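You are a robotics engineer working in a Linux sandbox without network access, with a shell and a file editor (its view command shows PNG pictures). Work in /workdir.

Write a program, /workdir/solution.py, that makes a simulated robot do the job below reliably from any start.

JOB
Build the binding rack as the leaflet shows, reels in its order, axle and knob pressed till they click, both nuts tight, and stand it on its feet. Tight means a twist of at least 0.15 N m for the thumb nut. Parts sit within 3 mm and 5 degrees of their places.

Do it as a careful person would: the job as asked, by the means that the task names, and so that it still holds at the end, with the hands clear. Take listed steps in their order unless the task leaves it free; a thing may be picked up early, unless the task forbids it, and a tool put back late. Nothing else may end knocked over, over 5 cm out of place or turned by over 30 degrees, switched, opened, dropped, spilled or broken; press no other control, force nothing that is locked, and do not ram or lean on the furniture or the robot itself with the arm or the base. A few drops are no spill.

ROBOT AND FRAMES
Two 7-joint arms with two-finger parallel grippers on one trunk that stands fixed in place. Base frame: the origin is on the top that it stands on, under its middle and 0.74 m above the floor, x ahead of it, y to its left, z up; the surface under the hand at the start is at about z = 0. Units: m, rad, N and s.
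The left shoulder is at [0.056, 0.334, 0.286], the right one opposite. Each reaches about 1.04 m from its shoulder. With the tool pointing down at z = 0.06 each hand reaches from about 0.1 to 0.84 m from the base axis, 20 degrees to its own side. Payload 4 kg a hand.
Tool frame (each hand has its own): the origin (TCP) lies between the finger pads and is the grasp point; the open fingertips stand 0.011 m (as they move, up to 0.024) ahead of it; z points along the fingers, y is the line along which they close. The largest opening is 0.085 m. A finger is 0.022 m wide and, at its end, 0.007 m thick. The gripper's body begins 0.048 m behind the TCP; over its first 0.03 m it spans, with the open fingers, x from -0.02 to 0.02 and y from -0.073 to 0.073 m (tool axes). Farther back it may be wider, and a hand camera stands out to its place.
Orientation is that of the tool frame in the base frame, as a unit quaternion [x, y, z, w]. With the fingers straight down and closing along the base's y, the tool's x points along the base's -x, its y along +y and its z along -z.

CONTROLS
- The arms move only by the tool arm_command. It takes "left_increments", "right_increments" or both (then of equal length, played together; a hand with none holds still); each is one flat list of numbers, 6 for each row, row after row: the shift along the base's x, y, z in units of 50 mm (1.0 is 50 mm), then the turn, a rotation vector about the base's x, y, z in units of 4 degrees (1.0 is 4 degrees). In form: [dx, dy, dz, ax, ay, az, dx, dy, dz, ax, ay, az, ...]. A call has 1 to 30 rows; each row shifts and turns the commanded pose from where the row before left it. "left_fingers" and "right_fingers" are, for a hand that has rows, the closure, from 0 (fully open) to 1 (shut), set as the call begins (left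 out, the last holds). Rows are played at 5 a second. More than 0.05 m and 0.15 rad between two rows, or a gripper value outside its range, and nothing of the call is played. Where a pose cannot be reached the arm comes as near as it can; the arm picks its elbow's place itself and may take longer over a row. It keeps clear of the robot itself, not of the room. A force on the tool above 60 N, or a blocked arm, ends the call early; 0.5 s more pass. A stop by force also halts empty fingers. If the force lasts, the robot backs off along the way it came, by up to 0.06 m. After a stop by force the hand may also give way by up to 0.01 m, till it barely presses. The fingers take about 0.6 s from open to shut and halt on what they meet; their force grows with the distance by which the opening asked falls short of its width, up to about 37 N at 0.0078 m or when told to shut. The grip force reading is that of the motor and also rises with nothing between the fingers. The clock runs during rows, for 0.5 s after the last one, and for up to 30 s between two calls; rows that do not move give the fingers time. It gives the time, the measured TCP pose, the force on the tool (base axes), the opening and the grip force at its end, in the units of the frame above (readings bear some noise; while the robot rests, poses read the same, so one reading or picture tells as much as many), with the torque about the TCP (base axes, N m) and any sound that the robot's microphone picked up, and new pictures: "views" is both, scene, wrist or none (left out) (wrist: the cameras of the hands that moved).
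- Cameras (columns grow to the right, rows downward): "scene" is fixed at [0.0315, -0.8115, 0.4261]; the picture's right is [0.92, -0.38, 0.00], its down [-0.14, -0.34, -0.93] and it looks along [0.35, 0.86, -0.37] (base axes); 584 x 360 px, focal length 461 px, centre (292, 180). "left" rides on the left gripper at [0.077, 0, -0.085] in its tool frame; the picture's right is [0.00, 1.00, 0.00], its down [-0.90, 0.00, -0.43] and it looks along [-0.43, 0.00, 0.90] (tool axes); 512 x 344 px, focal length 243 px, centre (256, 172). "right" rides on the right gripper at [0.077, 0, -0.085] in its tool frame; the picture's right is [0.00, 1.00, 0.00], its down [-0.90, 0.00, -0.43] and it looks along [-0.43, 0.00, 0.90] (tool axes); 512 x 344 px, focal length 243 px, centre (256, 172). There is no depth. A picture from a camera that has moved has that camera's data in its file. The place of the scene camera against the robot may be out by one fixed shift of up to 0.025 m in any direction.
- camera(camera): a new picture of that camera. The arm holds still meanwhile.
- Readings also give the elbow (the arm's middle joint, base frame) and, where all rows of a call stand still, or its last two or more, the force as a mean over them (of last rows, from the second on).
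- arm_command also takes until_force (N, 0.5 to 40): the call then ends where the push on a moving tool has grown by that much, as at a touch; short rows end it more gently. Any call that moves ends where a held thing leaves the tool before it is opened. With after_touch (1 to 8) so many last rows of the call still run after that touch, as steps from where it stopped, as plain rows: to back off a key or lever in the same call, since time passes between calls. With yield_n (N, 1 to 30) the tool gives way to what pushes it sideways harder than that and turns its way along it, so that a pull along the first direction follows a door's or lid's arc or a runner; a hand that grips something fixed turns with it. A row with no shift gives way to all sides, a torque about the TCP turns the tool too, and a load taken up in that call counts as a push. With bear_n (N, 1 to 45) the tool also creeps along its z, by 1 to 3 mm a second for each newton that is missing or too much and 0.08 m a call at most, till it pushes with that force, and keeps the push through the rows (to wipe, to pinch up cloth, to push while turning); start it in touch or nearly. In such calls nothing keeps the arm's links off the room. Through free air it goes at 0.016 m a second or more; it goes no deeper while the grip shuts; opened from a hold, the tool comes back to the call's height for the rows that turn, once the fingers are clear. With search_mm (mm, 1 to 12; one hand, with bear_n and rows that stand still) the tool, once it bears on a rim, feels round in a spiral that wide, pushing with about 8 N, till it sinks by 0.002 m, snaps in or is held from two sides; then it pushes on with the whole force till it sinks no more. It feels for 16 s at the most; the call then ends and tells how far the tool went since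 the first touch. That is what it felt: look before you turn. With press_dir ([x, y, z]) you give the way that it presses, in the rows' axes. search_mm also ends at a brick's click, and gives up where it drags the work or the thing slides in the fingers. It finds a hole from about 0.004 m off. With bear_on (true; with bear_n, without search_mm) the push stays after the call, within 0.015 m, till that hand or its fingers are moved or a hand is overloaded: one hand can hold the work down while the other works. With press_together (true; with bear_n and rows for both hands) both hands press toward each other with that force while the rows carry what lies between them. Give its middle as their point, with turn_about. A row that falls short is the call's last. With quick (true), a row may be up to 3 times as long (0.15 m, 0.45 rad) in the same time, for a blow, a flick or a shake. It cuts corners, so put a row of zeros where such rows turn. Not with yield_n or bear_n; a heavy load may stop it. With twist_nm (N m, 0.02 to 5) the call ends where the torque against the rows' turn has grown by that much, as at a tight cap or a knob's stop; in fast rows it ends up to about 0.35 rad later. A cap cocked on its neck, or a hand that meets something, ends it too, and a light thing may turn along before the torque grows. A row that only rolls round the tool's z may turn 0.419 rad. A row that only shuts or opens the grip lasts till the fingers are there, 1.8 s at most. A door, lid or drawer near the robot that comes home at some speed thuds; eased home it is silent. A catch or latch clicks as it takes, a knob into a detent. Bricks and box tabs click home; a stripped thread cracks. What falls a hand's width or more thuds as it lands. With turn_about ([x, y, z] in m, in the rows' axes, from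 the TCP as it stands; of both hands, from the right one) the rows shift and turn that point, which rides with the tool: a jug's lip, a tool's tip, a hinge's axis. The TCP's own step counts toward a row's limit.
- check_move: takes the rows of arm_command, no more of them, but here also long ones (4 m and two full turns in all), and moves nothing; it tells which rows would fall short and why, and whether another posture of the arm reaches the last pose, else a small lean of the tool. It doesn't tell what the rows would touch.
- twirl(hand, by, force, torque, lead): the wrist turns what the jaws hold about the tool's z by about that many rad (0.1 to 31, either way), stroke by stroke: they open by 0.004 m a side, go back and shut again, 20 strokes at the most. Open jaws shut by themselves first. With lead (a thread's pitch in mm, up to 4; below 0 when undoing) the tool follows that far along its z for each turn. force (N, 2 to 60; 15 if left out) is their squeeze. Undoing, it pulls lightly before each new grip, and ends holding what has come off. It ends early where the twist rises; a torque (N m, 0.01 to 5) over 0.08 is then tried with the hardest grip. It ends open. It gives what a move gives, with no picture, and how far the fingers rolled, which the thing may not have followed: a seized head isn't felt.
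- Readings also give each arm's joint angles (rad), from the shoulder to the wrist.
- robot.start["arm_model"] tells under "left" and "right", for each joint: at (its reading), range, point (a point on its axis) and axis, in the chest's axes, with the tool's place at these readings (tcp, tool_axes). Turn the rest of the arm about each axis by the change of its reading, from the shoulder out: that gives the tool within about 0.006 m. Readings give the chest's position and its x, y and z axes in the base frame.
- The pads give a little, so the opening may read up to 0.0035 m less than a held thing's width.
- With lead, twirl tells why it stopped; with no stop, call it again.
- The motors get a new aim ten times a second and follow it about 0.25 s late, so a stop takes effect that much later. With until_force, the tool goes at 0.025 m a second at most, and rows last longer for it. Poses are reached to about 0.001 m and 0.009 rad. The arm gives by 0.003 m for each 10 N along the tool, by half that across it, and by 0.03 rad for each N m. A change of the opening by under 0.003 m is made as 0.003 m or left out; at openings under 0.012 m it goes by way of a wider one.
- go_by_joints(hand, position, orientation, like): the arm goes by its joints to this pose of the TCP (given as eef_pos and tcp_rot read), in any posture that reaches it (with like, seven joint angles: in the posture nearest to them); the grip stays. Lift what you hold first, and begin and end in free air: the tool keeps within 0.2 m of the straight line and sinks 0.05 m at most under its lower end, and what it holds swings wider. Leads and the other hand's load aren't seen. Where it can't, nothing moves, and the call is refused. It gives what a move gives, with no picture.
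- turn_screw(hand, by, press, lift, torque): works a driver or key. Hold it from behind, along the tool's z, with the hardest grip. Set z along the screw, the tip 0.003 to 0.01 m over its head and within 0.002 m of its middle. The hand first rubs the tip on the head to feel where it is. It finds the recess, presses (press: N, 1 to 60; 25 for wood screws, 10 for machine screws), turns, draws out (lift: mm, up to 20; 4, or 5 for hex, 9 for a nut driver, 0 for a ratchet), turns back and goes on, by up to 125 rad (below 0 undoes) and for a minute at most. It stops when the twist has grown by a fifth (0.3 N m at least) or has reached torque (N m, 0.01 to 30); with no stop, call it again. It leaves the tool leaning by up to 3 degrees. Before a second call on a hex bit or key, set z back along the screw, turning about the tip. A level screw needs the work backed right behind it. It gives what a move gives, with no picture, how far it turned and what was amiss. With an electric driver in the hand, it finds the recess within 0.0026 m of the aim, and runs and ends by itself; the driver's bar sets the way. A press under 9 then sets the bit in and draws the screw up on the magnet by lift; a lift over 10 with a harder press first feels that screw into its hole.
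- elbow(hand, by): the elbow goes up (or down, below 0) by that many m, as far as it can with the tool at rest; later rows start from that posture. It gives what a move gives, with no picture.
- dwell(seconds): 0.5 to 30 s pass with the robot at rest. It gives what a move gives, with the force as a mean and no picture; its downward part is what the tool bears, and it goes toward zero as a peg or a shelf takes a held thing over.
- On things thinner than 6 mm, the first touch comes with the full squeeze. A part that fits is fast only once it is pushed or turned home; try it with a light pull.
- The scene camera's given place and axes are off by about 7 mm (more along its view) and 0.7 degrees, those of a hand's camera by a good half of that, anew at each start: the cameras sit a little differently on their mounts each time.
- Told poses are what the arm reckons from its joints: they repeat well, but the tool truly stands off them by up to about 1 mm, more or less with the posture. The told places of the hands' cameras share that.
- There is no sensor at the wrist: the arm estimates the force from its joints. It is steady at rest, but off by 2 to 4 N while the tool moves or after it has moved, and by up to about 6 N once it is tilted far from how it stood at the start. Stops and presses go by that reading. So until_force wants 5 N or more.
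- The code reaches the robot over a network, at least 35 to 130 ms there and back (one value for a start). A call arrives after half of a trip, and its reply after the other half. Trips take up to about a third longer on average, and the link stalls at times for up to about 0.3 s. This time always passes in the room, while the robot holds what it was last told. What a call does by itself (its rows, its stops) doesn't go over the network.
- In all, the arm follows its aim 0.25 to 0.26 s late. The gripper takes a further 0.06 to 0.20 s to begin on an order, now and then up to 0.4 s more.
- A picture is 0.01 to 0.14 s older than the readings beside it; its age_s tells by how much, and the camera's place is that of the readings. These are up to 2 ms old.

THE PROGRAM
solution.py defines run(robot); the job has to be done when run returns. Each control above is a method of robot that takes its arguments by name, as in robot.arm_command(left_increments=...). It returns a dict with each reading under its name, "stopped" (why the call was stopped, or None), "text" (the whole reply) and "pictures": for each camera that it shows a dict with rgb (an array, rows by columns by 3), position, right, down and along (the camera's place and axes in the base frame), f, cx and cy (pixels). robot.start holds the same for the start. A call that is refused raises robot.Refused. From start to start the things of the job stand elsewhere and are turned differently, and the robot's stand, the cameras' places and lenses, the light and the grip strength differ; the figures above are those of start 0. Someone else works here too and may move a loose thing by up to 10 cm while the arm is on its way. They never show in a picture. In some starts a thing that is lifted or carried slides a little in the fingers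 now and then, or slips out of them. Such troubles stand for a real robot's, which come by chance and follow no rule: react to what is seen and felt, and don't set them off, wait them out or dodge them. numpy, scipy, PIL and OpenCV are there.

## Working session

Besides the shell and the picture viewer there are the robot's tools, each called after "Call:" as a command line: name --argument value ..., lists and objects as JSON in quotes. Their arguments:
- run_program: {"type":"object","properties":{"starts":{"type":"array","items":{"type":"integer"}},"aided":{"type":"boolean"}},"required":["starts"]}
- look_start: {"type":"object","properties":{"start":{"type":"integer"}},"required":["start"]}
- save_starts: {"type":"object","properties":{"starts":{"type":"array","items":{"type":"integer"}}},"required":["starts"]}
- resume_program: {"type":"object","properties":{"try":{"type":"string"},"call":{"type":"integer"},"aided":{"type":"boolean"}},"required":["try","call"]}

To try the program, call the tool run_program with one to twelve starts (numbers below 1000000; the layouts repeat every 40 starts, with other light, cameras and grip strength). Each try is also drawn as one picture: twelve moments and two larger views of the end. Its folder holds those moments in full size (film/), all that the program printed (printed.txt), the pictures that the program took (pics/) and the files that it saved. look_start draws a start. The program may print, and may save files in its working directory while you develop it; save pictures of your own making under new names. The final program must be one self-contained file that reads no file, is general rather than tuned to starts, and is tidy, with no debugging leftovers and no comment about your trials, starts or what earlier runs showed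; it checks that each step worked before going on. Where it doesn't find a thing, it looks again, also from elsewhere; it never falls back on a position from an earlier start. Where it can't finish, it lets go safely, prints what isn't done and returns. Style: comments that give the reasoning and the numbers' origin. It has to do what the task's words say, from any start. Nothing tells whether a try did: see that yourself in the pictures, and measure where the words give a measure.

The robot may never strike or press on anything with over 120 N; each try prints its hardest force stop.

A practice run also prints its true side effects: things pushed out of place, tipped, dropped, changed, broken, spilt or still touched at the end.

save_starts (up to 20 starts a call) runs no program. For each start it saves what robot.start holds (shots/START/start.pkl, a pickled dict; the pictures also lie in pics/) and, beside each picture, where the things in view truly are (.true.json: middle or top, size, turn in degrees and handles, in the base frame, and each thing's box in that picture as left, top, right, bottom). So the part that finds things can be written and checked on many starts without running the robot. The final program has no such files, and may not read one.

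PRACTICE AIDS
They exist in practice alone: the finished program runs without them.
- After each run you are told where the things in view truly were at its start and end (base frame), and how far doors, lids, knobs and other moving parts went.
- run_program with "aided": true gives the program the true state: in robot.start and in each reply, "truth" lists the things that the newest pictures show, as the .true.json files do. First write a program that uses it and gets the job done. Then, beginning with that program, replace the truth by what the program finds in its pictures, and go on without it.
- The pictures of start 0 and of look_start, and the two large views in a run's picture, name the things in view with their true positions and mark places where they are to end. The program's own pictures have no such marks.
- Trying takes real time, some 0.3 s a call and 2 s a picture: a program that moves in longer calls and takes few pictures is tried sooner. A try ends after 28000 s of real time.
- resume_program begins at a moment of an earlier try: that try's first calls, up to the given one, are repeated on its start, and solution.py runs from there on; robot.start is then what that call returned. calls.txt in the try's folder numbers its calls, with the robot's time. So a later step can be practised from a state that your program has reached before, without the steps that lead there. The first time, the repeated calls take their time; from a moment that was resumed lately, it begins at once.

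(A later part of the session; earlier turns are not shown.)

```bash
cd /workdir && cat src/i_handle.py
```

```text
# ----------------------------------------------------------------------- taking and placing
# How far above a thing's underside the fingertips end. The axle is held so deep that the
# palm is right over its end, and can push it.
GRIP_LOW = {'spacer': 0.0018, 'reel': 0.005, 'sleeve': 0.060, 'nut': 0.003, 'knob': 0.005,
            'axle': 0.143, 'frame': 0.0025, 'cheek': 0.0025}
# Leans of the hand in degrees, first the usual ones. At 38 the wrist clears the shaft while
# the camera, underneath, still clears the bench. Below 0 the camera is on top.
USUAL_LEANS = {'axle': (0,), 'cheek': (0, 25, -25), 'nut': (0, 38), 'knob': (0, 38)}
MORE_LEANS = (48, 28, 18, 9, -12, -25, -40, -60)
SPARE_OPENING = 0.014
EASY = 1.5       # a way that costs more comes close to things or to the joints' ends


class Grip:
    """One way for the fingers to hold a thing: the tool's pose in the thing's own frame.

    The upright through point runs through the middle of the pads' square ends.
    """

    def __init__(self, kind, lean, point=(0, 0, 0), side=0, width=None, low=None):
        self.lean, self.width = np.radians(lean), width or 2 * TURNED[kind][0]
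        R = tool_axes(np.radians(side), self.lean)
        height = (low or GRIP_LOW[kind]) + FINGER_HALF * (np.cos(self.lean) + abs(np.sin(self.lean)))
        self.pose = Pose(point + height * Z - R[:, 2] * (finger_reach(self.width) - FINGER_HALF), R)
        self.opening = self.width + SPARE_OPENING


def grips(thing, leans):
    """Round parts are taken across; the cheek across its stem, or across one end of its bar."""
    if thing.kind == 'cheek':
        stem = [((0, -0.035, 0), side, 2 * STEM_HALF) for side in (90, -90)]
        bar = [((x, RODS[0, 1], 0), side, BAR_TOP - FOOT) for x in (-0.038, 0.038) for side in (0, 180)]
        return [Grip('cheek', lean, *place) for lean in leans for place in stem + bar]
    if not thing.fallen:
        return [Grip(thing.kind, lean) for lean in leans]
    # On a fallen part the pads' corners (16 mm from their middle) have to stay off the bench.
    # That leaves a flat ring little pad, unless they reach past its underside.
    point = max(0, 0.0172 - resting_poses(thing.kind, True)[0].at(thing.height / 2 * Z)[2]) * X
    low = {'spacer': -0.003, 'nut': -0.002, 'knob': 0.001, 'axle': 0.1}.get(thing.kind)
    return [Grip(thing.kind, lean, point, low=low) for lean in leans if lean > 30]


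def rescue_grips(thing):
    """(cost, grip) for a part however it lies: the fingers close level, with little to spare."""
    if thing.kind == 'cheek':
        return [(abs(grip.lean), grip) for grip in grips(thing, (0, 25, -25, 45, -45))]
    (radius, height, _), axis = TURNED[thing.kind], thing.pose.R[:, 2]
    tilt, along, long = np.hypot(*axis[:2]), np.degrees(heading(axis)), height > 0.05
    # The pads close within 20 degrees of square to its axis or, on its faces, of along it.
    sides = [(along + side, 2 * radius) for side in range(0, 360, 10)
             if tilt * abs(np.sin(np.radians(side))) < (0.1 if long else 0.34)]
    sides += [(along + side, height) for side in (90, -90) if tilt > 0.94 and not long]
    depth = radius if long and tilt > 0.5 else radius * tilt + height / 2 * abs(axis[2])
    # The fingertips go past its middle or, if it is about upright, at least 5 mm past its top.
    # The axle is so thin that they had better go past its underside.
    lows = [(0, max(0.002, depth - FINGER_HALF)), (0.8, depth + height / 2 - 0.005 - 0.015 * long)]
    if tilt > 0.34:
        lows = [(0, -0.005), (0.3, -0.0002), (0.8, 0.0013)] if thing.kind == 'axle' else lows[:1]
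    found = []
    for (side, width), lean, shift, (cost, low) in itertools.product(
            sides, (0, 18, -18, 35, -35, 50, -50, -65), (0, 0.5, -0.5, 1, -1), lows):
        offset = shift * (min(0.4 * height, 0.065) * axis if long else 0.008 * level(np.radians(side)))
        grip = Grip(thing.kind, lean, thing.middle + offset - depth * Z, side, width, low)
        grip.pose, grip.opening = thing.pose.inverse() @ grip.pose, width + 0.008
        # It can be stood upright afterwards only if the fingers point partly along its axis.
        skew, lengthwise = abs(grip.pose.R[2, 1]), -grip.pose.R[2, 2]
        lengthwise = {'axle': 1, 'knob': lengthwise}.get(thing.kind, abs(lengthwise))
        found.append((cost + 0.5 * abs(grip.lean) + 0.2 * abs(shift) + 12 * np.linalg.norm(offset)
                      + 3 * min(skew, 1 - skew) + 1.5 * (lengthwise < 0.5) + 4 * max(0, -lengthwise), grip))
    return found


def approaches(at):
    """(cost, poses) that lead to a grip, through a pose to look from and one just over it.

    Under something, or close by it, a leaning hand can also come in at a slant.
    """
    near, nearer = at.raised(0.045), at.raised(0.012)
    return [(0, [near.moved(0.085 * Z + 0.05 * backward(at)), near, at]),
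            (0.6, [nearer.moved(-0.12 * at.R[:, 2]), nearer, at])][:1 + (at.R[2, 2] > -0.9)]


def spins(kind):
    """The turns about its axis that leave a thing as it is."""
    return [lying(0 * Z, yaw) for yaw in np.radians(np.arange(0, 360, 15) if kind in TURNED else [0])]


def backward(tool):
    """The level part of the way from the fingers to the wrist."""
    return flat(-tool.R[:, 2])


class Place:
    """Where a part is to go: a seat on a carrier, or (None) a pose on the bench.

    rise is how far over that seat it meets the shaft or hole that it goes onto. It is
    there once it has come down to within slack of the seat.
    """

    def __init__(self, carrier, seat, rise=0.0, slack=0.008):
        self.carrier, self.seat, self.rise, self.slack = carrier, seat, rise, slack

    @property
    def pose(self):
        return self.carrier.pose @ self.seat if self.carrier else self.seat


class Handler(Lookout):
    """Takes parts up and puts them down, looking before each touch."""

    def take_ways(self, hand, thing, grip):
        """Ways to a grip on a part, from any side that is as good as another."""
        alike = [thing.pose @ spin for spin in spins(thing.kind)]
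        if thing.fallen:
            alike = [thing.pose] + [flipped(thing.pose, thing)] * (thing.kind not in ONE_WAY)
        options = [(cost, poses, grip) for pose in alike
                   for cost, poses in approaches(pose @ grip.pose)[:1 if thing.carrier else 2]]
        return self.ways(hand, options, opening=grip.opening, load=(thing, grip.pose.inverse()),
                         mate=thing.carrier, others=self.at_home(other(hand)))

    def put_ways(self, hand, thing, hold, opening, place):
        """Ways through a pose to look from, one over the place, and the place itself."""
        options = []
        for spin in spins(thing.kind):
            at = place.pose @ spin @ hold.inverse()
            near = at.raised(place.rise + 0.018)
            # Fingers that do not close level would let a part roll off the lower one.
            options += [(cost + 5 * abs(at.R[2, 1]), [near.moved(0.02 * Z + back * backward(at)), near, at], None)
                        for cost, back in ((0, 0.12), (0.5, 0.03)) if at.R[2, 2] < -0.3]
        return self.ways(hand, options, opening=opening, load=(thing, hold), mate=place.carrier,
                         others=self.at_home(other(hand)))

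    def leads_to(self, way):
        """Whether a path leads to the start of a way, with both arms setting out from home."""
        room = self.room(way.hand, way.tag.opening, others=self.at_home(other(way.hand)) + (0, 0, 0, 0.02))
        return room.path(self.homes[way.hand].q, way.q) is not None

    def plans(self, parts, place):
        """Yield (part, way to take it) for grips that also serve at the place, the best first."""
        for leans in (USUAL_LEANS.get(parts[0].kind, (38, 0)), MORE_LEANS):
            ranked, puts = [], {}
            for hand, part in itertools.product(HANDS, parts):
                for k, grip in enumerate(grips(part, leans)):
                    key = hand, k, part.fallen
                    if key not in puts:
                        puts[key] = self.put_ways(hand, part, grip.pose.inverse(), grip.opening, place)
                    ranked += [(puts[key][0].cost + way.cost + abs(grip.lean) + part.fallen + 0.3 * rank, part, way)
                               for rank, way in enumerate(puts[key] and self.take_ways(hand, part, grip)[:3])]
            for _, part, way in sorted(ranked, key=lambda entry: entry[0])[:8]:
                if self.leads_to(way):
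                    yield part, way

    def approach(self, way):
        """Bring an empty hand to the start of a way, with the other one out of the way; False if it cannot."""
        self.go_home(other(way.hand))
        self.set_opening(way.hand, way.tag.opening)
        if self.travel(way.hand, way.q):
            return True
        self.go_home(way.hand)
        return self.travel(way.hand, way.q)

    def fetch(self, plans):
        """Take a part by the first plan that the arm can follow; gives the hand, or None."""
        for part, way in plans:
            if self.approach(way):
                self.take(part, way)
                return way.hand
        return None

    def take(self, thing, way):
        hand, grip, expected, middle = way.hand, way.tag, thing.pose, thing.middle
        self.way_out[hand] = grip.opening, way.poses[1].p[2], way.poses[0]
        for stage in (1, 2):
            self.measure(self.look(hand), thing)
            if np.linalg.norm(thing.middle - middle) > 0.012:
                raise Trouble(f'the {thing.name} has been moved')
            # A round part has a heading worth following only once it has fallen over.
            pose = thing.pose if thing.kind in BOARDS or thing.fallen else expected.moved(thing.middle - middle)
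            _, near, at = (pose @ expected.inverse() @ planned for planned in way.poses)
            self.move(hand, near if stage == 1 else at.raised(0.012))
        if self.move(hand, at, step=0.004, touch=TOUCH + 3):
            thing.lost = True
            raise Trouble(f'the fingers met something at the {thing.name}')
        self.settle(hand, at)
        self.close_on(hand, thing, grip)
        thing.put_on(None, at @ grip.pose.inverse())
        thing.askew, thing.mishaps = False, 0
        self.held[hand], self.hold[hand] = thing, self.pose(hand).inverse() @ thing.pose
        self.withdraw(hand)

    def close_on(self, hand, thing, grip, opening=0):
        self.set_opening(hand, opening)
        thing.gripped = self.opening(hand)
        if not -0.004 < thing.gripped - grip.width < 0.003:
            # A nut that is a turn or more down its thread can only stray with the frame.
            (thing.carrier if thing.turned > 2 * np.pi else thing).lost = True
            raise Trouble(f'the fingers did not close on the {thing.name}')

    def tool_for(self, hand, target):
        """The tool's pose, nearest to how it stands, that has the held thing at a target."""
        thing = self.held[hand]
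        R = swing(thing.pose.R[:, 2], target.R[:, 2]) @ thing.pose.R if thing.kind in TURNED else target.R
        return Pose(target.p, R) @ self.hold[hand].inverse()

    def bring(self, hand, place):
        """Carry the held part to where it can be lowered onto a place, and measure both."""
        thing = self.held[hand]
        opening = thing.gripped + SPARE_OPENING
        self.go_home(other(hand))
        for _ in range(3):
            hold, target = self.hold[hand], place.pose
            way = self.reach(self.put_ways(hand, thing, hold, opening, place))
            if not way:
                raise Trouble(f'no free way leads to the place for the {thing.name}')
            view = self.look(hand)
            # The hand's own camera looks along the axle, and cannot tell well if that has swung between the pads.
            swings = thing.kind == 'axle' and (thing.mishaps or hold.R[2, 2] > -0.95)
            self.measure_hold([view] + (self.side_views(hand) if swings else []), hand)
            if place.carrier:
                self.measure(view, place.carrier)
            # The way holds good for small changes only.
            changes = np.array([hold.distance(self.hold[hand]), target.distance(place.pose)])
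            if (changes < (0.005, 0.06)).all():
                break
        self.way_out[hand] = opening, way.poses[1].p[2], way.poses[0]

    def lower(self, hand, place):
        """Lower the held part onto a place until it rests there, feeling for the way in."""
        self.bring(hand, place)
        thing, target = self.held[hand], place.pose
        at = self.tool_for(hand, target)
        self.move(hand, at.raised(place.rise + 0.018))
        if not self.move(hand, at.raised(place.rise + 0.005), step=0.005, touch=TOUCH):
            self.settle(hand, at.raised(place.rise + 0.005), self.hold[hand].p)
        for _ in range(6):
            down = thing.pose.p[2] - target.p[2] + place.slack + 0.002
            if not self.move(hand, self.pose(hand).raised(-down), step=0.005, touch=TOUCH):
                break
            short = thing.pose.p[2] - target.p[2]
            if short < place.slack:
                return
            if not place.rise or short > place.rise + 0.01:
                # Nothing should be there, and the force reading can deceive: back off and try again.
                self.move(hand, self.pose(hand).raised(0.004))
            elif not self.feel_in(hand, short > place.rise - 0.006):
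                break
        raise Trouble(f'the {thing.name} does not come to rest in its place')

    def feel_in(self, hand, on_top):
        """Hop the held part about on the rim that stopped it; tells whether it sank in.

        The doubt about the hole is a cloud of guesses. A miss discounts those near it, and
        the next hop aims where most are left. On top of a shaft the doubt is 1 to 2 mm, most
        along the camera's heading, and the bore's play takes the shaft from 0.8 mm off.
        Farther down, at the shoulder under a rod's thread, there is less of both.
        """
        thing = self.held[hand]
        rim, yaw = thing.middle, thing.pose.yaw
        # The cheek's turn counts by how far it moves its holes.
        lever = RODS[1, 0] if thing.kind == 'cheek' else 0.0
        spread, catch = ((0.0016, 0.001, 0.013 * lever), 0.0008) if on_top else ((0.0007, 0.0007, 0.008 * lever), 0.0005)
        guesses = lying(0 * Z, self.pose(hand).yaw).at(np.random.default_rng(0).normal(size=(1500, 3)) * spread)
        near, odds = np.linalg.norm(guesses[:, None] - guesses, axis=2) < catch, np.ones(len(guesses))
        for hop in range(24):
            here = flat(thing.middle - rim) + wrap(thing.pose.yaw - yaw) * lever * Z
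            odds[np.linalg.norm(guesses - here, axis=1) < catch] *= 0.1
            change = guesses[(near @ odds).argmax()] - here
            spin = change[2] / lever * Z if lever else 0 * Z
            shift = flat(change) + np.cross(spin, self.pose(hand).p - thing.middle)
            # Aiming 2.5 mm under the rim presses on it with some 6 N.
            rows = np.outer([0.004 if hop else 0.0015, 0.002, 0, -0.004, -0.002, 0], [0, 0, 1, 0, 0, 0])
            rows[1] += [*shift, *spin]
            stopped = self.rows(hand, rows)
            self.check_hold(hand)
            if stopped or thing.middle[2] < rim[2] - 0.0014:
                return not stopped
            # A part that creeps up in the fingers has not sunk.
            rim[2] = min(rim[2], thing.middle[2] + 0.0004)
        return False

    def let_go(self, hand, place):
        thing = self.held[hand]
        self.held[hand] = None
        thing.put_on(place.carrier, place.seat)
        self.heard.clear()
        self.withdraw(hand)
        if 'thud' in self.heard:
            thing.lost = True
            raise Trouble(f'the {thing.name} fell when it was let go')

    def free_poses(self, thing):
        """Empty places for a thing in the part of the bench that is easy to work on, the best first."""
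        others = np.vstack([self.fixtures, spheres_of(
            t for t in self.things if t is not thing and t.carrier is not thing and not t.lost)])
        others = others[others[:, 2] < TIP_Z + 0.05]
        yaws = np.radians(np.arange(0, 360, 45)) if thing.kind in BOARDS else [0]
        middle, own = flat(thing.pose.local(thing.middle)), own_balls(thing.kind)[::3]
        ranked = []
        for spot, yaw in itertools.product(plane_grid(np.arange(0.2, 0.5, 0.04),
                                                      np.arange(-0.3, 0.4, 0.05)).reshape(-1, 3), yaws):
            pose = lying(spot, yaw) @ Pose(-middle)
            apart = np.linalg.norm(pose.at(own[:, :3])[:, None, :2] - others[:, :2], axis=2)
            gap = min((apart - own[:, 3:] - others[:, 3]).min(), (self.corner - spot[:2]).min() - 0.1)
            if gap > 0.015:
                # Room round it counts most; the frame should not be moved far either.
                effort = np.dot(thing.pose.distance(pose), (1, 0.04)) * (thing.kind == 'frame')
                ranked.append((np.linalg.norm(spot - (0.33, 0.03, 0)) - 3 * min(gap, 0.09) + effort, pose))
        poses = []
        for _, pose in sorted(ranked, key=lambda entry: entry[0]):
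            if all(np.dot(pose.distance(better), (1, 0.1)) > 0.06 for better in poses):
                poses.append(pose)
        return poses

    def holder_places(self, thing):
        """The empty places in the holder that would take this part."""
        holder = self.all('holder')[0]
        return [Place(holder, seat, AXLE_STUB if kind == 'axle' else PEG_TOP - HOLDER_H, 0.006)
                for kind, seat in HOLDER_SEATS
                if kind == thing.kind and all(rider.seat.distance(seat)[0] > 0.01 for rider in holder.riders)]

    def rescue_ways(self, thing):
        """Yield ways to any grip at all on a part, about the best first.

        There are thousands of grips, so they are ranked by the hand's room alone and planned in batches.
        """
        rooms = {hand: dict(mate=thing, snug=True, others=self.at_home(other(hand))) for hand in HANDS}
        choice, ranked, dice = rescue_grips(thing), [], np.random.default_rng(thing.rescues)
        for opening in {grip.opening for _, grip in choice}:
            some = [(cost, grip, thing.pose @ grip.pose) for cost, grip in choice if grip.opening == opening]
            gaps = self.room('left', opening, **rooms['left']).line_clearance(*sample_lines([[at] for *_, at in some]))
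            # After a try that failed, chance makes for another grip.
            ranked += [(cost + dice.uniform(0, 0.3 * min(thing.rescues - 1, 3)), gap, grip, at)
                       for (cost, grip, at), gap in zip(some, gaps) if gap > 0]
        ranked.sort(key=lambda entry: entry[0] + Room.tightness(entry[1]))
        for first in range(0, len(ranked), 100):
            batch, ways = ranked[first:first + 100], []
            for hand, opening in itertools.product(HANDS, {grip.opening for _, _, grip, _ in batch}):
                ways += self.ways(hand, [(cost + more, poses, grip) for cost, _, grip, at in batch
                                         if grip.opening == opening for more, poses in approaches(at)],
                                  opening=opening, **rooms[hand])
            yield from filter(self.leads_to, sorted(ways, key=lambda way: way.cost)[:4])
```

```bash
cd /workdir && cat src/k_job.py
```

```text
# ---------------------------------------------------------------------------------- the job
STACK = [('spacer', SPACER_SEATS[0])] + [
    step for k in range(4) for step in (('reel', REEL_SEATS[k]), ('spacer', SPACER_SEATS[k + 1]))]
STEPS = ([('axle', AXLE_SEAT)] + STACK + [('sleeve', seat) for seat in SLEEVE_SEATS]
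         + [('cheek', CHEEK_SEAT)] + [('nut', seat) for seat in NUT_SEATS] + [('knob', KNOB_SEAT)])
THREAD = 0.019           # length of a rod's thread, at whose end a part can rest on the shank
# How far over its seat a part may stop and be let go. A nut sinks 6 mm before its thread
# catches. The cheek has to be past the rods' shoulders, 8 mm over its seat.
SLACK = {'axle': 0.008, 'cheek': 0.004, 'nut': 0.0085, 'knob': 0.007}
# Where else over its seat a part can come to rest on its shaft.
PERCHES = {'nut': (0.003, 0.0065), 'knob': (0.002,), 'axle': (0.003,)}
TRIES = 10


class Job(RackHandler):
    def __init__(self, robot):
        super().__init__(robot)
        self.done = 0            # steps of STEPS that are finished
        self.fast = set()        # parts that have clicked home or are tight
        self.cleared = set()     # things that were moved out of the way for the task at hand

    def place_for(self, step):
        kind, seat = STEPS[step]
        return Place(self.frame, seat, AXLE_STUB if kind == 'axle' else TIP_Z - seat.p[2], SLACK.get(kind, 0.008))

    def parts_for(self, step):
        kind, seat = STEPS[step]
        colour = self.order[REEL_SEATS.index(seat)] if kind == 'reel' else None
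        return [part for part in self.all(kind) if part.colour == colour and part not in self.frame.riders[:step]]

    def likely_places(self, thing):
        """Where a lost thing may well be, as (carrier or None, seat).

        The rack lies or stands; a part may have slid down its shaft or back into the holder.
        """
        if thing is self.frame:
            degrees = np.degrees(np.arccos(np.clip(thing.pose.R[2, 2], -1, 1)))
            poses = [tipped(thing.pose, end - degrees) for end in (0, 90)]
            return [(None, pose.raised(z - pose.p[2])) for pose, z in zip(poses, (0, -FOOT))]
        seats = [(place.carrier, place.seat) for place in self.holder_places(thing)]
        if self.done < len(STEPS) and thing in self.parts_for(self.done):
            seat = STEPS[self.done][1]
            seats += [(self.frame, seat.raised(dz)) for dz in (0, *PERCHES.get(thing.kind, ()))]
            if thing.kind in ('sleeve', 'cheek'):
                seats += [(self.frame, Pose(flat(seat.p) + (TIP_Z - THREAD) * Z))]
        unmoved = [(thing.carrier, thing.seat)] if thing.carrier or thing.pose.p[2] < 0.002 else []
        return unmoved + [(carrier, seat) for carrier, seat in seats
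                          if np.hypot(*(carrier.pose.at(seat.p) - thing.pose.p)[:2]) < 0.1]

    def find_lost(self):
        """Find what is astray, carriers first. One search may show that more is missing."""
        for _ in self.things:
            lost = [thing for thing in self.things if thing.lost]
            if not lost:
                return
            thing = max(lost, key=lambda thing: len(thing.riders))
            self.find(thing, self.likely_places(thing))
        raise Trouble('things keep going astray')

    def spare_places(self, thing, hold, opening):
        """Yield places to be rid of a part that is held like this.

        It is to stand on the bench, or else to lie there so that it can be taken up for its
        seat, or to go back into the holder. Failing all that, it goes down just as it sits
        in the fingers. A few mm are left for fingertips that reach past it.
        """
        def on_bench(attitudes, yaws):
            return [Place(None, spot @ lying(0.004 * Z, np.radians(yaw)) @ attitude, slack=0.03)
                    for spot, attitude, yaw in itertools.product(spots, attitudes, yaws)]

        kind, spots, tool = thing.kind, self.free_poses(thing)[:8], Pose(R=tool_axes(0))
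        if kind != 'axle':
            yield from on_bench([Pose(), flipped(Pose(), thing)][:1 if kind in ('knob', 'cheek') else 2], [0])
        if kind != 'cheek':
            yield from self.handiest(thing, on_bench(resting_poses(kind, True)[:1], range(0, 360, 30)))
        yield from self.holder_places(thing)
        lowest = min(box_corners(tool @ pose, half)[:, 2].min() for pose, half in hand_boxes(opening) + thing.boxes(hold))
        yield from on_bench([tool.raised(-lowest) @ hold], range(0, 360, 120))

    def handiest(self, thing, places):
        """Of places for a part to lie in, those from which it can be brought to its seat, the best first."""
        seat = self.place_for(next(k for k in range(self.done, len(STEPS)) if thing in self.parts_for(k)))
        with supposing(thing, places[0].seat):
            usable = [(put.cost, hand, grip) for hand, grip in itertools.product(HANDS, grips(thing, (38, 48)))
                      for put in self.put_ways(hand, thing, grip.pose.inverse(), grip.opening, seat)[:1]]
        costs = {}
        for place, (cost, hand, grip) in itertools.product(places, usable):
            with supposing(thing, place.seat):
                for way in self.take_ways(hand, thing, grip)[:1]:
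                    costs[place] = min(costs.get(place, np.inf), cost + way.cost)
        return sorted(costs, key=costs.get)

    def put_down(self, hand):
        """Get rid of the held part, and see how it comes to lie."""
        thing = self.held[hand]
        load = thing, self.hold[hand], thing.gripped + SPARE_OPENING
        self.go_home(other(hand))
        place = next((place for place in self.spare_places(*load) if self.reach(self.put_ways(hand, *load, place)[:2])), None)
        if not place:
            raise Trouble(f'there is no place to put the {thing.name} down')
        self.lower(hand, place)
        self.let_go(hand, place)
        if not place.carrier:
            self.find(thing)

    def rescue(self, thing):
        """Take a part out of an awkward spot, and put it in the open; False if no grip serves."""
        thing.rescues += 1
        hand = self.fetch((thing, way) for way in self.rescue_ways(thing))
        if hand:
            self.put_down(hand)
        return bool(hand)

    def relocate(self, thing, poses, wanted):
        """Move a thing to the first of these poses that it can get to and where wanted() holds."""
        for pose in poses:
            place = Place(None, pose)
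            if thing is self.frame:
                ways = self.shifts(pose)
            else:
                ways = list(itertools.islice(self.plans([thing], place), 2))
            with supposing(thing, pose):
                if not (ways and wanted()):
                    continue
            if thing is self.frame:
                if self.move_rack(ways):
                    return True
            elif hand := self.fetch(ways):
                self.lower(hand, place)
                self.let_go(hand, place)
                return True
        return False

    def make_room(self, wanted, things):
        """Move one of these things, or of their neighbours, to where wanted() holds.

        Grips with room to spare come first. If no single move does it, a neighbour is
        cleared away to give the next try more room.
        """
        def helps(thing, pose):
            with supposing(thing, pose):
                return wanted()

        def spots(thing):
            return self.free_poses(thing)[:60 if thing.kind in BOARDS else 6]

        neighbours = self.neighbours(things)
        culprits = things[:1] + [thing for thing in neighbours if helps(thing, Pose((-2, 0, 0)))]
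        if (any(self.relocate(thing, spots(thing), wanted) for thing in culprits)
                or any(thing is not self.frame and any(helps(thing, pose) for pose in spots(thing)[:2])
                       and self.rescue(thing) for thing in culprits)
                or any(self.relocate(thing, spots(thing), wanted) for thing in things[1:])):
            return
        for thing in neighbours:
            away = [pose for pose in self.free_poses(thing)
                    if all(np.linalg.norm(pose.p - near.middle) > 0.25 for near in things)]
            if thing not in self.cleared and self.relocate(thing, away[:6], lambda: True):
                return self.cleared.add(thing)
        raise NoRoom(things)

    def workable(self):
        """Whether, with the frame where it is, a hand gets to each seat and to both nuts with ease."""
        before = [(thing, thing.carrier, thing.seat) for thing in self.things if thing.carrier is not self.frame]
        try:
            for step in range(self.done, len(STEPS)):
                place, part = self.place_for(step), self.parts_for(step)[0]
                part.put_on(self.frame, place.seat)
                if part.kind == 'nut':
                    costs = (cost - 1 for cost, *_ in self.screw_plans(part))
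                else:
                    costs = (way.cost for grip in grips(part, USUAL_LEANS.get(part.kind, (38, 0))) for hand in HANDS
                             for way in self.put_ways(hand, part, grip.pose.inverse(), grip.opening, place))
                if not any(cost < EASY for cost in costs):
                    return False
            return True
        finally:
            for thing, carrier, seat in before:
                thing.put_on(carrier, seat)

    def neighbours(self, things):
        """The loose things near these, the nearest first."""
        loose = {t: min(np.linalg.norm(flat(t.middle - thing.middle)) for thing in things) for t in self.things
                 if t.carrier is None and t.kind not in ('leaflet', 'holder', 'axle') and t not in things}
        return sorted((t for t in loose if loose[t] < 0.3), key=loose.get)

    def install(self):
        """Put the next part on."""
        place, parts = self.place_for(self.done), self.parts_for(self.done)
        if any(part.carrier is self.frame and part.seat.distance(place.seat)[0] < place.slack for part in parts):
            return
        hand = next((hand for hand in HANDS if self.held[hand] in parts), None)
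        for _ in range(5):
            hand = hand or self.fetch(self.plans(parts, place))
            if hand:
                part = self.held[hand]
                part.turned = 0.0
                self.lower(hand, place)
                if part.kind in ('axle', 'knob') and self.press(hand):
                    self.fast.add(part)
                return self.let_go(hand, place)
            self.make_room(lambda: any(self.plans(parts, place)),
                           [part for part in parts if part.carrier is None][:1] + [self.frame])
        raise Trouble(f'the {parts[0].name} cannot be taken as its seat requires')

    def press_home(self, part):
        """Press on a part's top with shut fingertips till it clicks."""
        top = part.pose.at((0, 0, part.height)) + (finger_reach(0) + 0.025) * Z
        ways = []
        for hand in HANDS:
            poses = [Pose(top, tool_axes(side)) for side in np.radians(np.arange(0, 360, 30))]
            ways += self.ways(hand, [(0, [pose.raised(0.03), pose.raised(-0.025)], None) for pose in poses],
                              opening=0.0, mate=self.frame, others=self.at_home(other(hand)))
        for way in sorted(ways, key=lambda way: way.cost)[:6]:
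            hand = way.hand
            self.go_home(other(hand))
            if self.reach([way]):
                self.measure(self.look(hand), self.frame)
                self.set_opening(hand, 0)
                self.way_out[hand] = 0, way.poses[0].p[2], way.poses[0]
                self.settle(hand, Pose(flat(part.pose.p) + top[2] * Z, way.poses[0].R))
                self.heard.clear()
                touched = self.move(hand, self.pose(hand).raised(-0.032), step=0.004, touch=TOUCH)
                if not (touched and (self.clicked() or self.press(hand))):
                    part.lost = True
                    raise Trouble(f'the {part.name} did not click')
                self.withdraw(hand)
                return
        raise Trouble(f'no free way leads to the top of the {part.name}')

    def tighten(self, nut):
        for _ in range(3):
            if self.screw(nut, self.screw_plans(nut)):
                return
            self.make_room(lambda: self.screw_plans(nut), [self.frame])
        raise Trouble('the hands find no room to tighten a nut')

    def step(self):
        """Put the next part on, and make it fast if it is one of those."""
        self.install()
        part = self.frame.riders[self.done]
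        if part not in self.fast and part.kind in ('axle', 'knob', 'nut'):
            (self.tighten if part.kind == 'nut' else self.press_home)(part)
            self.fast.add(part)
        self.done += 1

    def stand_up(self):
        """Tip the rack onto its feet, first turning it to where an arm can do that with ease."""
        for limit in EASY * np.array([1, 1.5, 2, 3]):
            if self.frame.fallen or self.move_rack(self.tippings(limit)):
                return
            with contextlib.suppress(NoRoom):
                self.make_room(lambda: self.tippings(limit), [self.frame])
        raise Trouble('the hands find no room to stand the rack up')

    def sort_out(self):
        """Make a fresh start: hands out of close quarters and empty, all things found and in the open."""
        for hand in sorted(HANDS, key=lambda hand: -self.pose(hand).p[2]):
            self.withdraw(hand)
        self.find_lost()
        # The part that is due gets a second try before it is put down and taken anew.
        due = self.parts_for(self.done) if len(self.frame.riders) == self.done < len(STEPS) else []
        for hand, thing in self.held.items():
            if thing and (thing not in due or thing.mishaps > 1):
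                self.put_down(hand)
        for thing in self.things:
            if thing.askew and not any(self.held.values()):
                self.rescue(thing)

    def persist(self, task):
        """Do a task; after each mishap sort things out and go at it again."""
        self.cleared.clear()
        tries = 0
        while tries < TRIES:
            try:
                self.sort_out()
                return task()
            except (Trouble, self.robot.Refused) as mishap:
                print('Mishap:', mishap)
                tries += 1
                for thing in filter(None, self.held.values()):
                    thing.mishaps += not self.frame.lost
                if isinstance(mishap, NoRoom):
                    # Only if things lie otherwise than thought can planning again help.
                    tries += 3
                    for thing in mishap.things:
                        thing.lost = True
        raise Trouble('that did not get better with more tries')

    def prepare(self):
        """While the frame is bare and easy to carry, move it if it lies badly for the work to come."""
        for _ in range(4):
            if self.workable():
                return
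            with contextlib.suppress(NoRoom):
                self.make_room(self.workable, [self.frame])

    def build(self):
        self.persist(self.prepare)
        while self.done < len(STEPS):
            self.persist(self.step)
        self.persist(self.stand_up)

    def park(self):
        """Put down what the hands still hold and take them out of the way, as far as that works."""
        for action, hand in itertools.product((self.withdraw, self.put_down, self.go_home), HANDS):
            if self.homes and (self.held[hand] or action != self.put_down):
                with contextlib.suppress(Trouble, self.robot.Refused):
                    action(hand)


def run(robot):
    job = Job(robot)
    try:
        job.survey()
        job.build()
    except (Trouble, robot.Refused) as mishap:
        left = [kind for kind, _ in STEPS[job.done:]]
        print(f'Stopped: {mishap}. Not done:', ', '.join(left + ['standing the rack up']))
    else:
        print('The rack is built and stands on its feet.')
    job.park()
```

```bash
cd /workdir && cat src/j_rack.py src/h_look.py
```

```text
# ------------------------------------------------------------------- handling the rack itself
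# Seats on the frame. The axle's collar ends 3 mm over the board; a spacer and a reel add 40 mm.
AXLE_SEAT = Pose((BOARD - AXLE_STUB) * Z)
SPACER_SEATS = [Pose((BOARD + COLLAR_H + 0.04 * k) * Z) for k in range(5)]
REEL_SEATS = [seat.raised(TURNED['spacer'][1]) for seat in SPACER_SEATS[:4]]
SLEEVE_SEATS = [Pose(rod + (BOARD + k * TURNED['sleeve'][1]) * Z) for k in (0, 1) for rod in RODS]
CHEEK_SEAT = Pose((BOARD + 2 * TURNED['sleeve'][1]) * Z)
NUT_SEATS = [Pose(rod + CHEEK_SEAT.p + BOARD * Z) for rod in RODS]
KNOB_SEAT = CHEEK_SEAT.raised(BOARD)
NUT_TURNS = 6    # from where its thread catches down to the cheek: 6 mm at a pitch of 1 mm


def side_grips(kind, point, headings, leans, **options):
    """Grips on the rack by a hand that leans over to one of these headings (degrees)."""
    return [Grip(kind, lean, point, toward + 180 * (lean < 0), **options) for toward in headings for lean in leans]


# Grips in the frame's own axes. A reel is held from the stem's side, a sleeve from outside.
REEL_GRIPS = [grip for seat in REEL_SEATS[1:3]
              for grip in side_grips('reel', seat.p, range(0, 181, 20), (55, 68, -55, -68), low=0.001)]
SLEEVE_GRIPS = [side_grips('sleeve', rod + 0.05 * Z, range(first, first + 161, 20), (55, 68, -55, -68), low=0.01)
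                for rod, first in zip(RODS, (130, -110))]
BAR_GRIPS = [grip for sign in (-1, 1) for grip in side_grips(
    'frame', (0.06 * sign, RODS[0, 1], 0), [90 - 90 * sign], (38, 48, -62), width=BAR_TOP - FOOT)]
STEM_GRIPS = [grip for y in (-0.035, -0.01) for grip in side_grips(
    'frame', y * Y, [90], (0, 20, 40, -1, -20, -40, -60), width=2 * STEM_HALF)]
ROD_GRIPS = [Grip('rod', lean, rod, side, low=low) for rod in RODS for side in range(0, 360, 30)
             for lean, low in ((0, 0.165), (38, 0.10))]
NUT_GRIP = Grip('nut', 0, low=0.0045)
# The finished rack hangs level from the middle of its end cheek.
TOP_GRIPS = [Grip('cheek', lean, CHEEK_SEAT.p - 0.035 * Y, side, 2 * STEM_HALF)
             for lean in (0, 20, -20) for side in (90, -90)]


def tipped(pose, degrees):
    """The rack's pose when it is tipped over its feet's edge; at 90 it stands on them."""
    return pose @ Pose(FOOT * Y, turn(X, np.radians(degrees))) @ Pose(-FOOT * Y)


class RackHandler(Handler):
    """Holds, shifts and tips the frame with all that is on it, and turns the nuts."""

    @property
    def frame(self):
        return self.all('frame')[0]

    def route_ways(self, hand, grips, route):
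        """Ways that come straight in to a grip, take the frame through some poses, and go out again."""
        options = []
        for grip in grips:
            out = grip.pose @ Pose(-0.11 * Z)
            options.append((0, [route[0] @ out] + [pose @ grip.pose for pose in route] + [route[-1] @ out], grip))
        room = dict(opening=grips[0].opening, others=self.at_home(other(hand)))
        clear = self.room(hand, **room).line_clearance(*sample_lines([poses[:2] for _, poses, _ in options]))
        return self.ways(hand, [option for option, gap in zip(options, clear) if gap > 0],
                         without=self.frame, **room)

    def moves(self, grips, route, limit=np.inf):
        """The best ways of either hand, up to a cost, to take the frame along a route if nothing stands on that."""
        others = [self.fixtures, spheres_of(t for t in self.things if self.frame not in (t, t.carrier))]
        for a, b in zip(route, route[1:]):
            for share in np.linspace(0, 1, 2 + int(np.dot(a.distance(b), (1, 0.15)) / 0.02))[1:]:
                with supposing(self.frame, a.toward(b, share)):
                    places = spheres_of([self.frame])[:, :2]
                    if room_taken(self.frame, others, 0.002) or (places > self.corner - 0.02).any() \
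                            or (places < self.corner - (BENCH_DEPTH, BENCH_WIDTH) + 0.05).any():
                        return []
        ways = [way for hand in HANDS for way in self.route_ways(hand, grips, route) if way.cost < limit]
        return list(itertools.islice(filter(self.leads_to, sorted(ways, key=lambda way: way.cost)[:6]), 2))

    def reach_round(self, way):
        """From the start of a way, measure the rack and put the open fingers round it."""
        hand, grip, expected = way.hand, way.tag, self.frame.pose
        self.measure(self.look(hand), self.frame)
        if np.dot(self.frame.pose.distance(expected), (1, 0.1)) > 0.012:
            raise Trouble('the frame has been moved')
        at = self.frame.pose @ grip.pose
        self.way_out[hand] = grip.opening, 0, at @ Pose(-0.11 * Z)
        self.move(hand, at @ Pose(-0.06 * Z))
        if self.move(hand, at, step=0.005, touch=TOUCH + 3):
            self.frame.lost = True
            raise Trouble('the fingers met something at the frame')
        self.settle(hand, at)

    def move_rack(self, ways):
        """Take the frame along its route by the best way that a path leads to; False if none."""
        way = next(filter(self.approach, ways), None)
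        if not way:
            return False
        hand, grip = way.hand, way.tag
        self.reach_round(way)
        self.close_on(hand, self.frame, grip)
        self.held[hand], self.hold[hand] = self.frame, grip.pose.inverse()
        # The rack's small correction since the planning applies to its whole route.
        correction = self.pose(hand) @ way.poses[1].inverse()
        correction = lying(flat(correction.p), correction.yaw)
        try:
            for pose in way.poses[2:-2]:
                self.move(hand, correction @ pose, step=0.01)
            self.move(hand, (correction @ way.poses[-2]).raised(0.002), step=0.01)
            self.move(hand, self.pose(hand).raised(-0.006), step=0.002, touch=TOUCH + 3)
        except Trouble:
            self.frame.lost = True
            raise
        finally:
            self.held[hand] = None
            self.way_out[hand] = grip.opening, 0, self.pose(hand) @ Pose(-0.11 * Z)
        self.frame.pose = correction @ way.poses[-2] @ grip.pose.inverse()
        self.withdraw(hand)
        self.measure(self.look(hand), self.frame)
        return True

    def shifts(self, pose):
        """Ways to bring the lying frame to a pose.

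        Bare or finished it is carried just over the bench or what lies on that, so that a
        slip does no harm. With loose parts on it, it is slid.
        """
        start, riders = self.frame.pose, self.frame.riders
        carries = [] if riders else itertools.product((STEM_GRIPS, ROD_GRIPS), (0.006, 0.04))
        for grips, lift in [(TOP_GRIPS, 0.006)] if riders and riders[-1].kind == 'knob' else carries:
            route = [start] + [start.toward(pose, share).raised(lift) for share in (0, 0.5, 1)] + [pose]
            if ways := self.moves(grips, route):
                return ways
        return self.moves(BAR_GRIPS, [start, pose])

    def tippings(self, limit):
        return self.moves(REEL_GRIPS, [tipped(self.frame.pose, degrees) for degrees in range(0, 91, 15)], limit)

    def screw_plans(self, nut):
        """(cost, way to hold the rack, ways to turn the nut with the other hand).

        On its own the rack turns along before a nut is tight. A hold on a reel or on the
        other rod keeps it back. A stroke of three quarters of a turn is best: what the nut
        sits off the pads' middle then lies across them, and the next grip takes it out.
        """
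        plans, options = [], []
        for stroke, spin in itertools.product((4.5, 3.0, 1.5), spins('nut')[::2]):
            at = nut.pose @ spin @ NUT_GRIP.pose
            rolled = [at @ lying(0 * Z, stroke * k / 3) for k in range(4)]
            options.append((0.5 * (4.5 - stroke), [at.raised(0.05)] + rolled, stroke))
        far_rod = int(np.linalg.norm(nut.seat.p[:2] - RODS[:, :2], axis=1).argmax())
        for hand in HANDS:
            holds = [way for grips in (REEL_GRIPS, SLEEVE_GRIPS[far_rod])
                     for way in self.route_ways(hand, grips, [self.frame.pose])]
            tried = []
            for hold in sorted(holds, key=lambda way: way.cost + self.slipperiness(way, nut)):
                if len(tried) < 6 and all(np.linalg.norm(hold.poses[0].p - p) > 0.06 for p in tried):
                    tried.append(hold.poses[0].p)
                    body = self.arms[hand].body(hold.q_end, hold.tag.opening) + [0, 0, 0, 0.01]
                    turns = self.ways(other(hand), options, opening=NUT_GRIP.opening, mate=self.frame, others=body)
                    plans += [(hold.cost + way.cost, hold, turns) for way in turns[:1]]
        return sorted(plans, key=lambda plan: plan[0] + self.slipperiness(plan[1], nut))

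    @staticmethod
    def slipperiness(hold, nut):
        """A cost for a hold that the rack, turning about the nut, would slide along and not push on."""
        tool = hold.poses[1]
        return 1.5 * (tool.R[:, 1] @ unit(flat(tool.p - nut.pose.p))) ** 2

    def screw(self, nut, plans):
        """Turn a nut down and tighten it by the best plan that paths lead to; False if none."""
        for _, hold, turns in plans[:4]:
            if not self.approach(hold):
                continue
            self.reach_round(hold)
            hand = other(hold.hand)
            self.set_opening(hand, NUT_GRIP.opening)
            way = self.reach(turns)
            if way:
                self.measure(self.look(hand), self.frame)
                at = Pose(nut.pose.at(NUT_GRIP.pose.p), way.poses[1].R)
                self.way_out[hand] = NUT_GRIP.opening, way.poses[0].p[2], way.poses[0]
                if self.move(hand, at, step=0.005, touch=TOUCH + 3):
                    raise Trouble('the fingers met something at the nut')
                self.turn_tight(hand, nut, at, way.tag, hold)
                self.withdraw(hand)
                self.go_home(hand)
            self.withdraw(hold.hand)
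            if way:
                return True
        return False

    def turn_tight(self, hand, nut, at, stroke, hold):
        """Spin a nut down and tighten it, in strokes that begin at the pose at.

        While it runs freely the other hand stays open, so that the rack can centre itself
        under the turning fingers.
        """
        stopped = None
        while not stopped and nut.turned + stroke < (NUT_TURNS - 0.2) * 2 * np.pi:
            with self.stroke(hand, nut, at, 0):
                stopped = self.roll(hand, stroke, twist_nm=0.6)
        self.close_on(hold.hand, self.frame, hold.tag)
        while not self.wrench(hand, nut, at, stroke):
            if nut.turned > (NUT_TURNS + 3) * 2 * np.pi:
                nut.lost = True
                raise Trouble('the nut turns and turns without getting tight')
        if nut.turned < (NUT_TURNS - 0.5) * 2 * np.pi:
            raise Trouble('the nut sticks before it is down')

    def wrench(self, hand, nut, at, stroke):
        """One slow stroke on a nut; tells whether that got it tight.

        The arm's torque reading is too rough to tell. But the nut is an octagon, so fingers
        that turn further than it are forced apart by its corners. Asked for 6 mm less than
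        its width they squeeze with 28 N, and on flats 10 mm long it takes 0.28 N m to force
        them, and more with friction. The job asks for 0.15 N m.
        """
        with self.stroke(hand, nut, at, 0.018):
            least = self.opening(hand)
            for _ in range(int(stroke / 0.2)):
                if stopped := self.roll(hand, 0.2):
                    raise Trouble(f'the {hand} hand was {stopped}')
                least = min(least, self.opening(hand))
                if self.opening(hand) > least + 0.00055:
                    return True
        return False

    @contextlib.contextmanager
    def stroke(self, hand, nut, at, opening):
        """Grip a nut for turning; afterwards count its turn, let go and roll back."""
        self.settle(hand, at)
        self.close_on(hand, nut, NUT_GRIP, opening)
        # A light push makes the thread catch, and leaves room for the nut's way down.
        self.rows(hand, [[0, 0, -0.0015, 0, 0, 0]])
        yield
        rolled = (at.yaw - self.pose(hand).yaw + 0.1) % (2 * np.pi) - 0.1
        nut.turned += rolled
        self.set_opening(hand, NUT_GRIP.opening)
        self.roll(hand, -rolled)


# ------------------------------------------------------------------- keeping track of things
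# A tour of the bench: hand, the point looked at, and the camera's heading in degrees. The
# headings differ widely, which is what tells a camera's mount error from a thing's place.
# The right arm goes first, since the left one may stand close by a wall not yet seen.
TOUR = [('right', (0.42, 0.10), -90), ('right', (0.18, -0.15), 0), ('right', (0.30, -0.45), 90),
        ('right', (0.48, -0.25), -135), ('left', (0.33, 0.0), 90), ('left', (0.13, 0.22), 0),
        ('left', (0.48, 0.36), -90), ('left', (0.20, 0.50), -45)]
# Play in the fingers, in level axes with y along their closing. Mostly a thing sits as it was
# taken, which is known better than one view can tell. Its weight can pull it some way down
# the pads, and a knock can shift or turn it between them.
SNUG = np.array([0.0006, 0.0004, 0.0006, 0.005, 0.012, 0.005])
SLID = np.array([0.0008, 0.0005, 0.005, 0.005, 0.015, 0.005])
KNOCKED = np.array([0.005, 0.0005, 0.005, 0.005, 0.15, 0.005])


class Lookout(Hands):
    """Finds the things of the job, and finds them again."""

    def __init__(self, robot):
        super().__init__(robot)
        self.order, self.homes = None, {}
        self.fixtures = np.vstack([MAST] + [arm.column for arm in self.arms.values()])

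    def all(self, kind):
        return [thing for thing in self.things if thing.kind == kind]

    def look_at(self, hand, point, side, distance=0.52):
        """A view of a point on the bench from about this heading, or None if out of reach."""
        point = np.append(np.minimum(point[:2], self.corner - 0.12), 0)
        sides = side + np.radians([0, 20, -20, 40, -40, 70, -70])
        options = [(cost + 8 * more, poses, tag) for more in (0, 0.06)
                   for cost, poses, tag in self.view_options(point, distance + more, sides, (0.0, 0.25))]
        return self.look(hand) if self.reach(self.ways(hand, options)) else None

    def survey(self):
        """Find the walls and all things, read the leaflet, and calibrate the cameras."""
        views = [self.view(hand, self.robot.start['pictures'][hand]) for hand in HANDS]
        for shift in ((0, 0), (-0.06, 0.06), (0.06, -0.06)):
            for hand, point, side in TOUR:
                self.corner = np.array([old if new is None else new
                                        for old, new in zip(self.corner, find_corner(views))])
                view = self.look_at(hand, np.add(point, shift), np.radians(side) + 8 * shift[0])
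                views += [view] if view else []
            self.things = identify(views, self.corner, self.fixtures) or []
            self.order = self.things and read_leaflet(views, self.all('leaflet')[0])
            if self.order:
                break
            # Something may have been moved meanwhile, so the next tour counts alone.
            views = views[-1:]
        else:
            raise Trouble('not all parts were found, or the leaflet could not be read')
        self.floor = 0.0
        self.find_homes()

    def find_homes(self):
        """Each hand waits high up on its own side, as far out as the wall allows."""
        for hand, sign in zip(HANDS, (1, -1)):
            options = [(10 * k / 8, [Pose(self.arms[hand].shoulder * (1, 1, 0) + 0.25 * level(a) + 0.45 * Z,
                                          tool_axes(a))], None)
                       for k, a in enumerate(sign * np.radians(np.arange(45, -46, -15)))]
            self.homes[hand] = self.ways(hand, options, others=np.zeros((0, 4)))[0]

    def at_home(self, hand):
        """The arm's spheres when it is out of the other one's way."""
        return self.arms[hand].body(self.homes[hand].q, self.opening(hand))

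    def go_home(self, hand):
        if np.abs(self.joints(hand) - self.homes[hand].q).max() > 0.3 and not self.reach([self.homes[hand]]):
            raise Trouble(f'the {hand} arm found no way back')

    def measure(self, view, thing):
        """Correct the pose of a thing that is not held; None if it is out of view."""
        found = refit([view], thing, self.things)
        if found is False:
            # It may have gone with what it sits on.
            thing.lost = (thing.carrier or thing).lost = True
            raise Trouble(f'the {thing.name} is no longer where it was')
        return found

    def measure_hold(self, views, hand):
        """Correct the pose of the held thing in the fingers, where it shows."""
        thing, tool = self.held[hand], self.pose(hand)
        guesses = ([(thing.pose, SNUG, 0.07)] + [(thing.pose.raised(-dz), SLID, 0.07) for dz in (0, 0.006, 0.012)]
                   + [(thing.pose, KNOCKED, 0.2 if len(views) == 1 else 0)])
        refit(views, thing, [], guesses, lying(tool.p, heading(tool.R[:, 1]) + np.pi / 2))
        self.hold[hand] = tool.inverse() @ thing.pose

    def side_views(self, hand):
        """A view of the held thing from the other hand, if that can look about along the fingers' closing."""
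        helper, closing = other(hand), heading(self.pose(hand).R[:, 1])
        options = [(2 * abs(np.sin(side)) - lean, poses, None)
                   for side, lean in itertools.product(np.radians(np.arange(0, 360, 20)), (0.2, 0.5, 0.8))
                   for _, poses, _ in self.view_options(self.held[hand].middle, 0.32, [closing + side], [lean])]
        self.set_opening(helper, FULL_OPENING)
        if not self.reach(self.ways(helper, options)):
            return []
        view = self.look(helper)
        self.go_home(helper)
        return [view]

    def free_hands(self, point):
        """The empty hands, the one on this point's side first."""
        return [hand for hand in HANDS[::1 if point[1] > 0 else -1] if self.held[hand] is None]

    def look_round(self, point, distance, count=3):
        """Views of a point from headings that lie at least 60 degrees apart."""
        views = []
        for hand in self.free_hands(point):
            self.go_home(other(hand))
            self.set_opening(hand, FULL_OPENING)
            options = [(2 * abs(lean) + 8 * more, poses, None) for more in (0, 0.08) for lean in (0.0, 0.3, -0.3)
                       for _, poses, _ in self.view_options(
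                           point, distance + more, np.radians(np.arange(0, 360, 30)), [lean])]
            while len(views) < count:
                fresh = [option for option in options
                         if all(abs(wrap(option[1][0].yaw - view.tool.yaw)) > 1 for view in views)]
                if not self.reach(self.ways(hand, fresh)):
                    break
                views.append(self.look(hand))
            if len(views) == count:
                break
        return views

    def searches(self, point, scopes):
        """Searches round a point, as views and the corners of what they cover.

        A scope is how far off the cameras stand and how far the search reaches, or None for the whole bench.
        """
        low, high = self.corner - (BENCH_DEPTH, BENCH_WIDTH), self.corner - 0.005
        for scope in scopes:
            if scope:
                distance, reach = scope
                views = self.look_round(np.append(point[:2].clip(low + 0.05, high - 0.05), point[2]), distance)
                yield views, (point[:2] - reach).clip(low, high - reach), (point[:2] + reach).clip(low + reach, high)
            else:
                views = []
                for hand, spot, side in TOUR:
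                    hand = hand if self.held[hand] is None else other(hand)
                    self.go_home(other(hand))
                    views += filter(None, [self.look_at(hand, spot, np.radians(side), 0.46)])
                yield views, low, high

    def sightings(self, thing, places):
        """Yield sightings of a lost thing from ever wider searches.

        Shadows and corners can pass for a small part, so all but the clearest are rated anew from close by.
        """
        def search(point, scopes, hints=()):
            for views, low, high in self.searches(point, scopes):
                known = [t for t in self.things if not t.lost and t.carrier is not thing]
                yield Search(views, low, high, thing, known, self.fixtures).sightings(places, hints) if views else []

        close, seen = (0.34, 0.17) if thing.kind in (*BOARDS, 'axle') else (0.22, 0.09), []
        last = np.append(thing.middle[:2], max([0.02] + [0.6 * seat.p[2] for carrier, seat in places if carrier]))
        for wide, sightings in enumerate(search(last, [(0.34, 0.17), (0.5, 0.4), None])):
            for far in sightings[:3]:
                if not wide and not far.askew and far.score > least_share(thing) + 0.33:
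                    yield far
                elif not far.near(seen):
                    seen.append(far)
                    yield from next(search(far.middle, [close], [far] * (not far.carrier)))[:1]

    def stay_high(self):
        """While something tall is astray, the hands go straight up and then stay above it."""
        self.floor = OVER_ALL
        for hand in sorted(HANDS, key=lambda hand: -self.pose(hand).p[2]):
            lowest = np.append(spheres_of(filter(None, [self.held[hand]]))[:, 2], self.pose(hand).p[2]).min() - 0.06
            if lowest < OVER_ALL:
                self.rows(hand, [[0, 0, (OVER_ALL - lowest) / 15, 0, 0, 0]] * 15)
                self.check_hold(hand)

    def find(self, thing, places=()):
        """Find a lost thing: at one of these places (carrier, seat), or anywhere."""
        if thing.kind in ('frame', 'holder', 'axle'):
            self.stay_high()
        thing.lost, found = True, []
        thing.put_on(None, thing.pose)
        for sighting in self.sightings(thing, places):
            found.append(sighting)
            if sighting.score > least_share(thing) + 0.17:
                break
        # Of doubtful sightings, those near its last place are likelier.
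        best = max(found, key=lambda one: one.score - 0.2 * np.linalg.norm(flat(one.middle - thing.middle)), default=None)
        if not best or best.score < least_share(thing) - 0.05:
            raise Trouble(f'the {thing.name} is nowhere to be seen')
        thing.put_on(best.carrier, best.seat)
        thing.lost, thing.askew, self.floor = False, best.askew, 0.0
```

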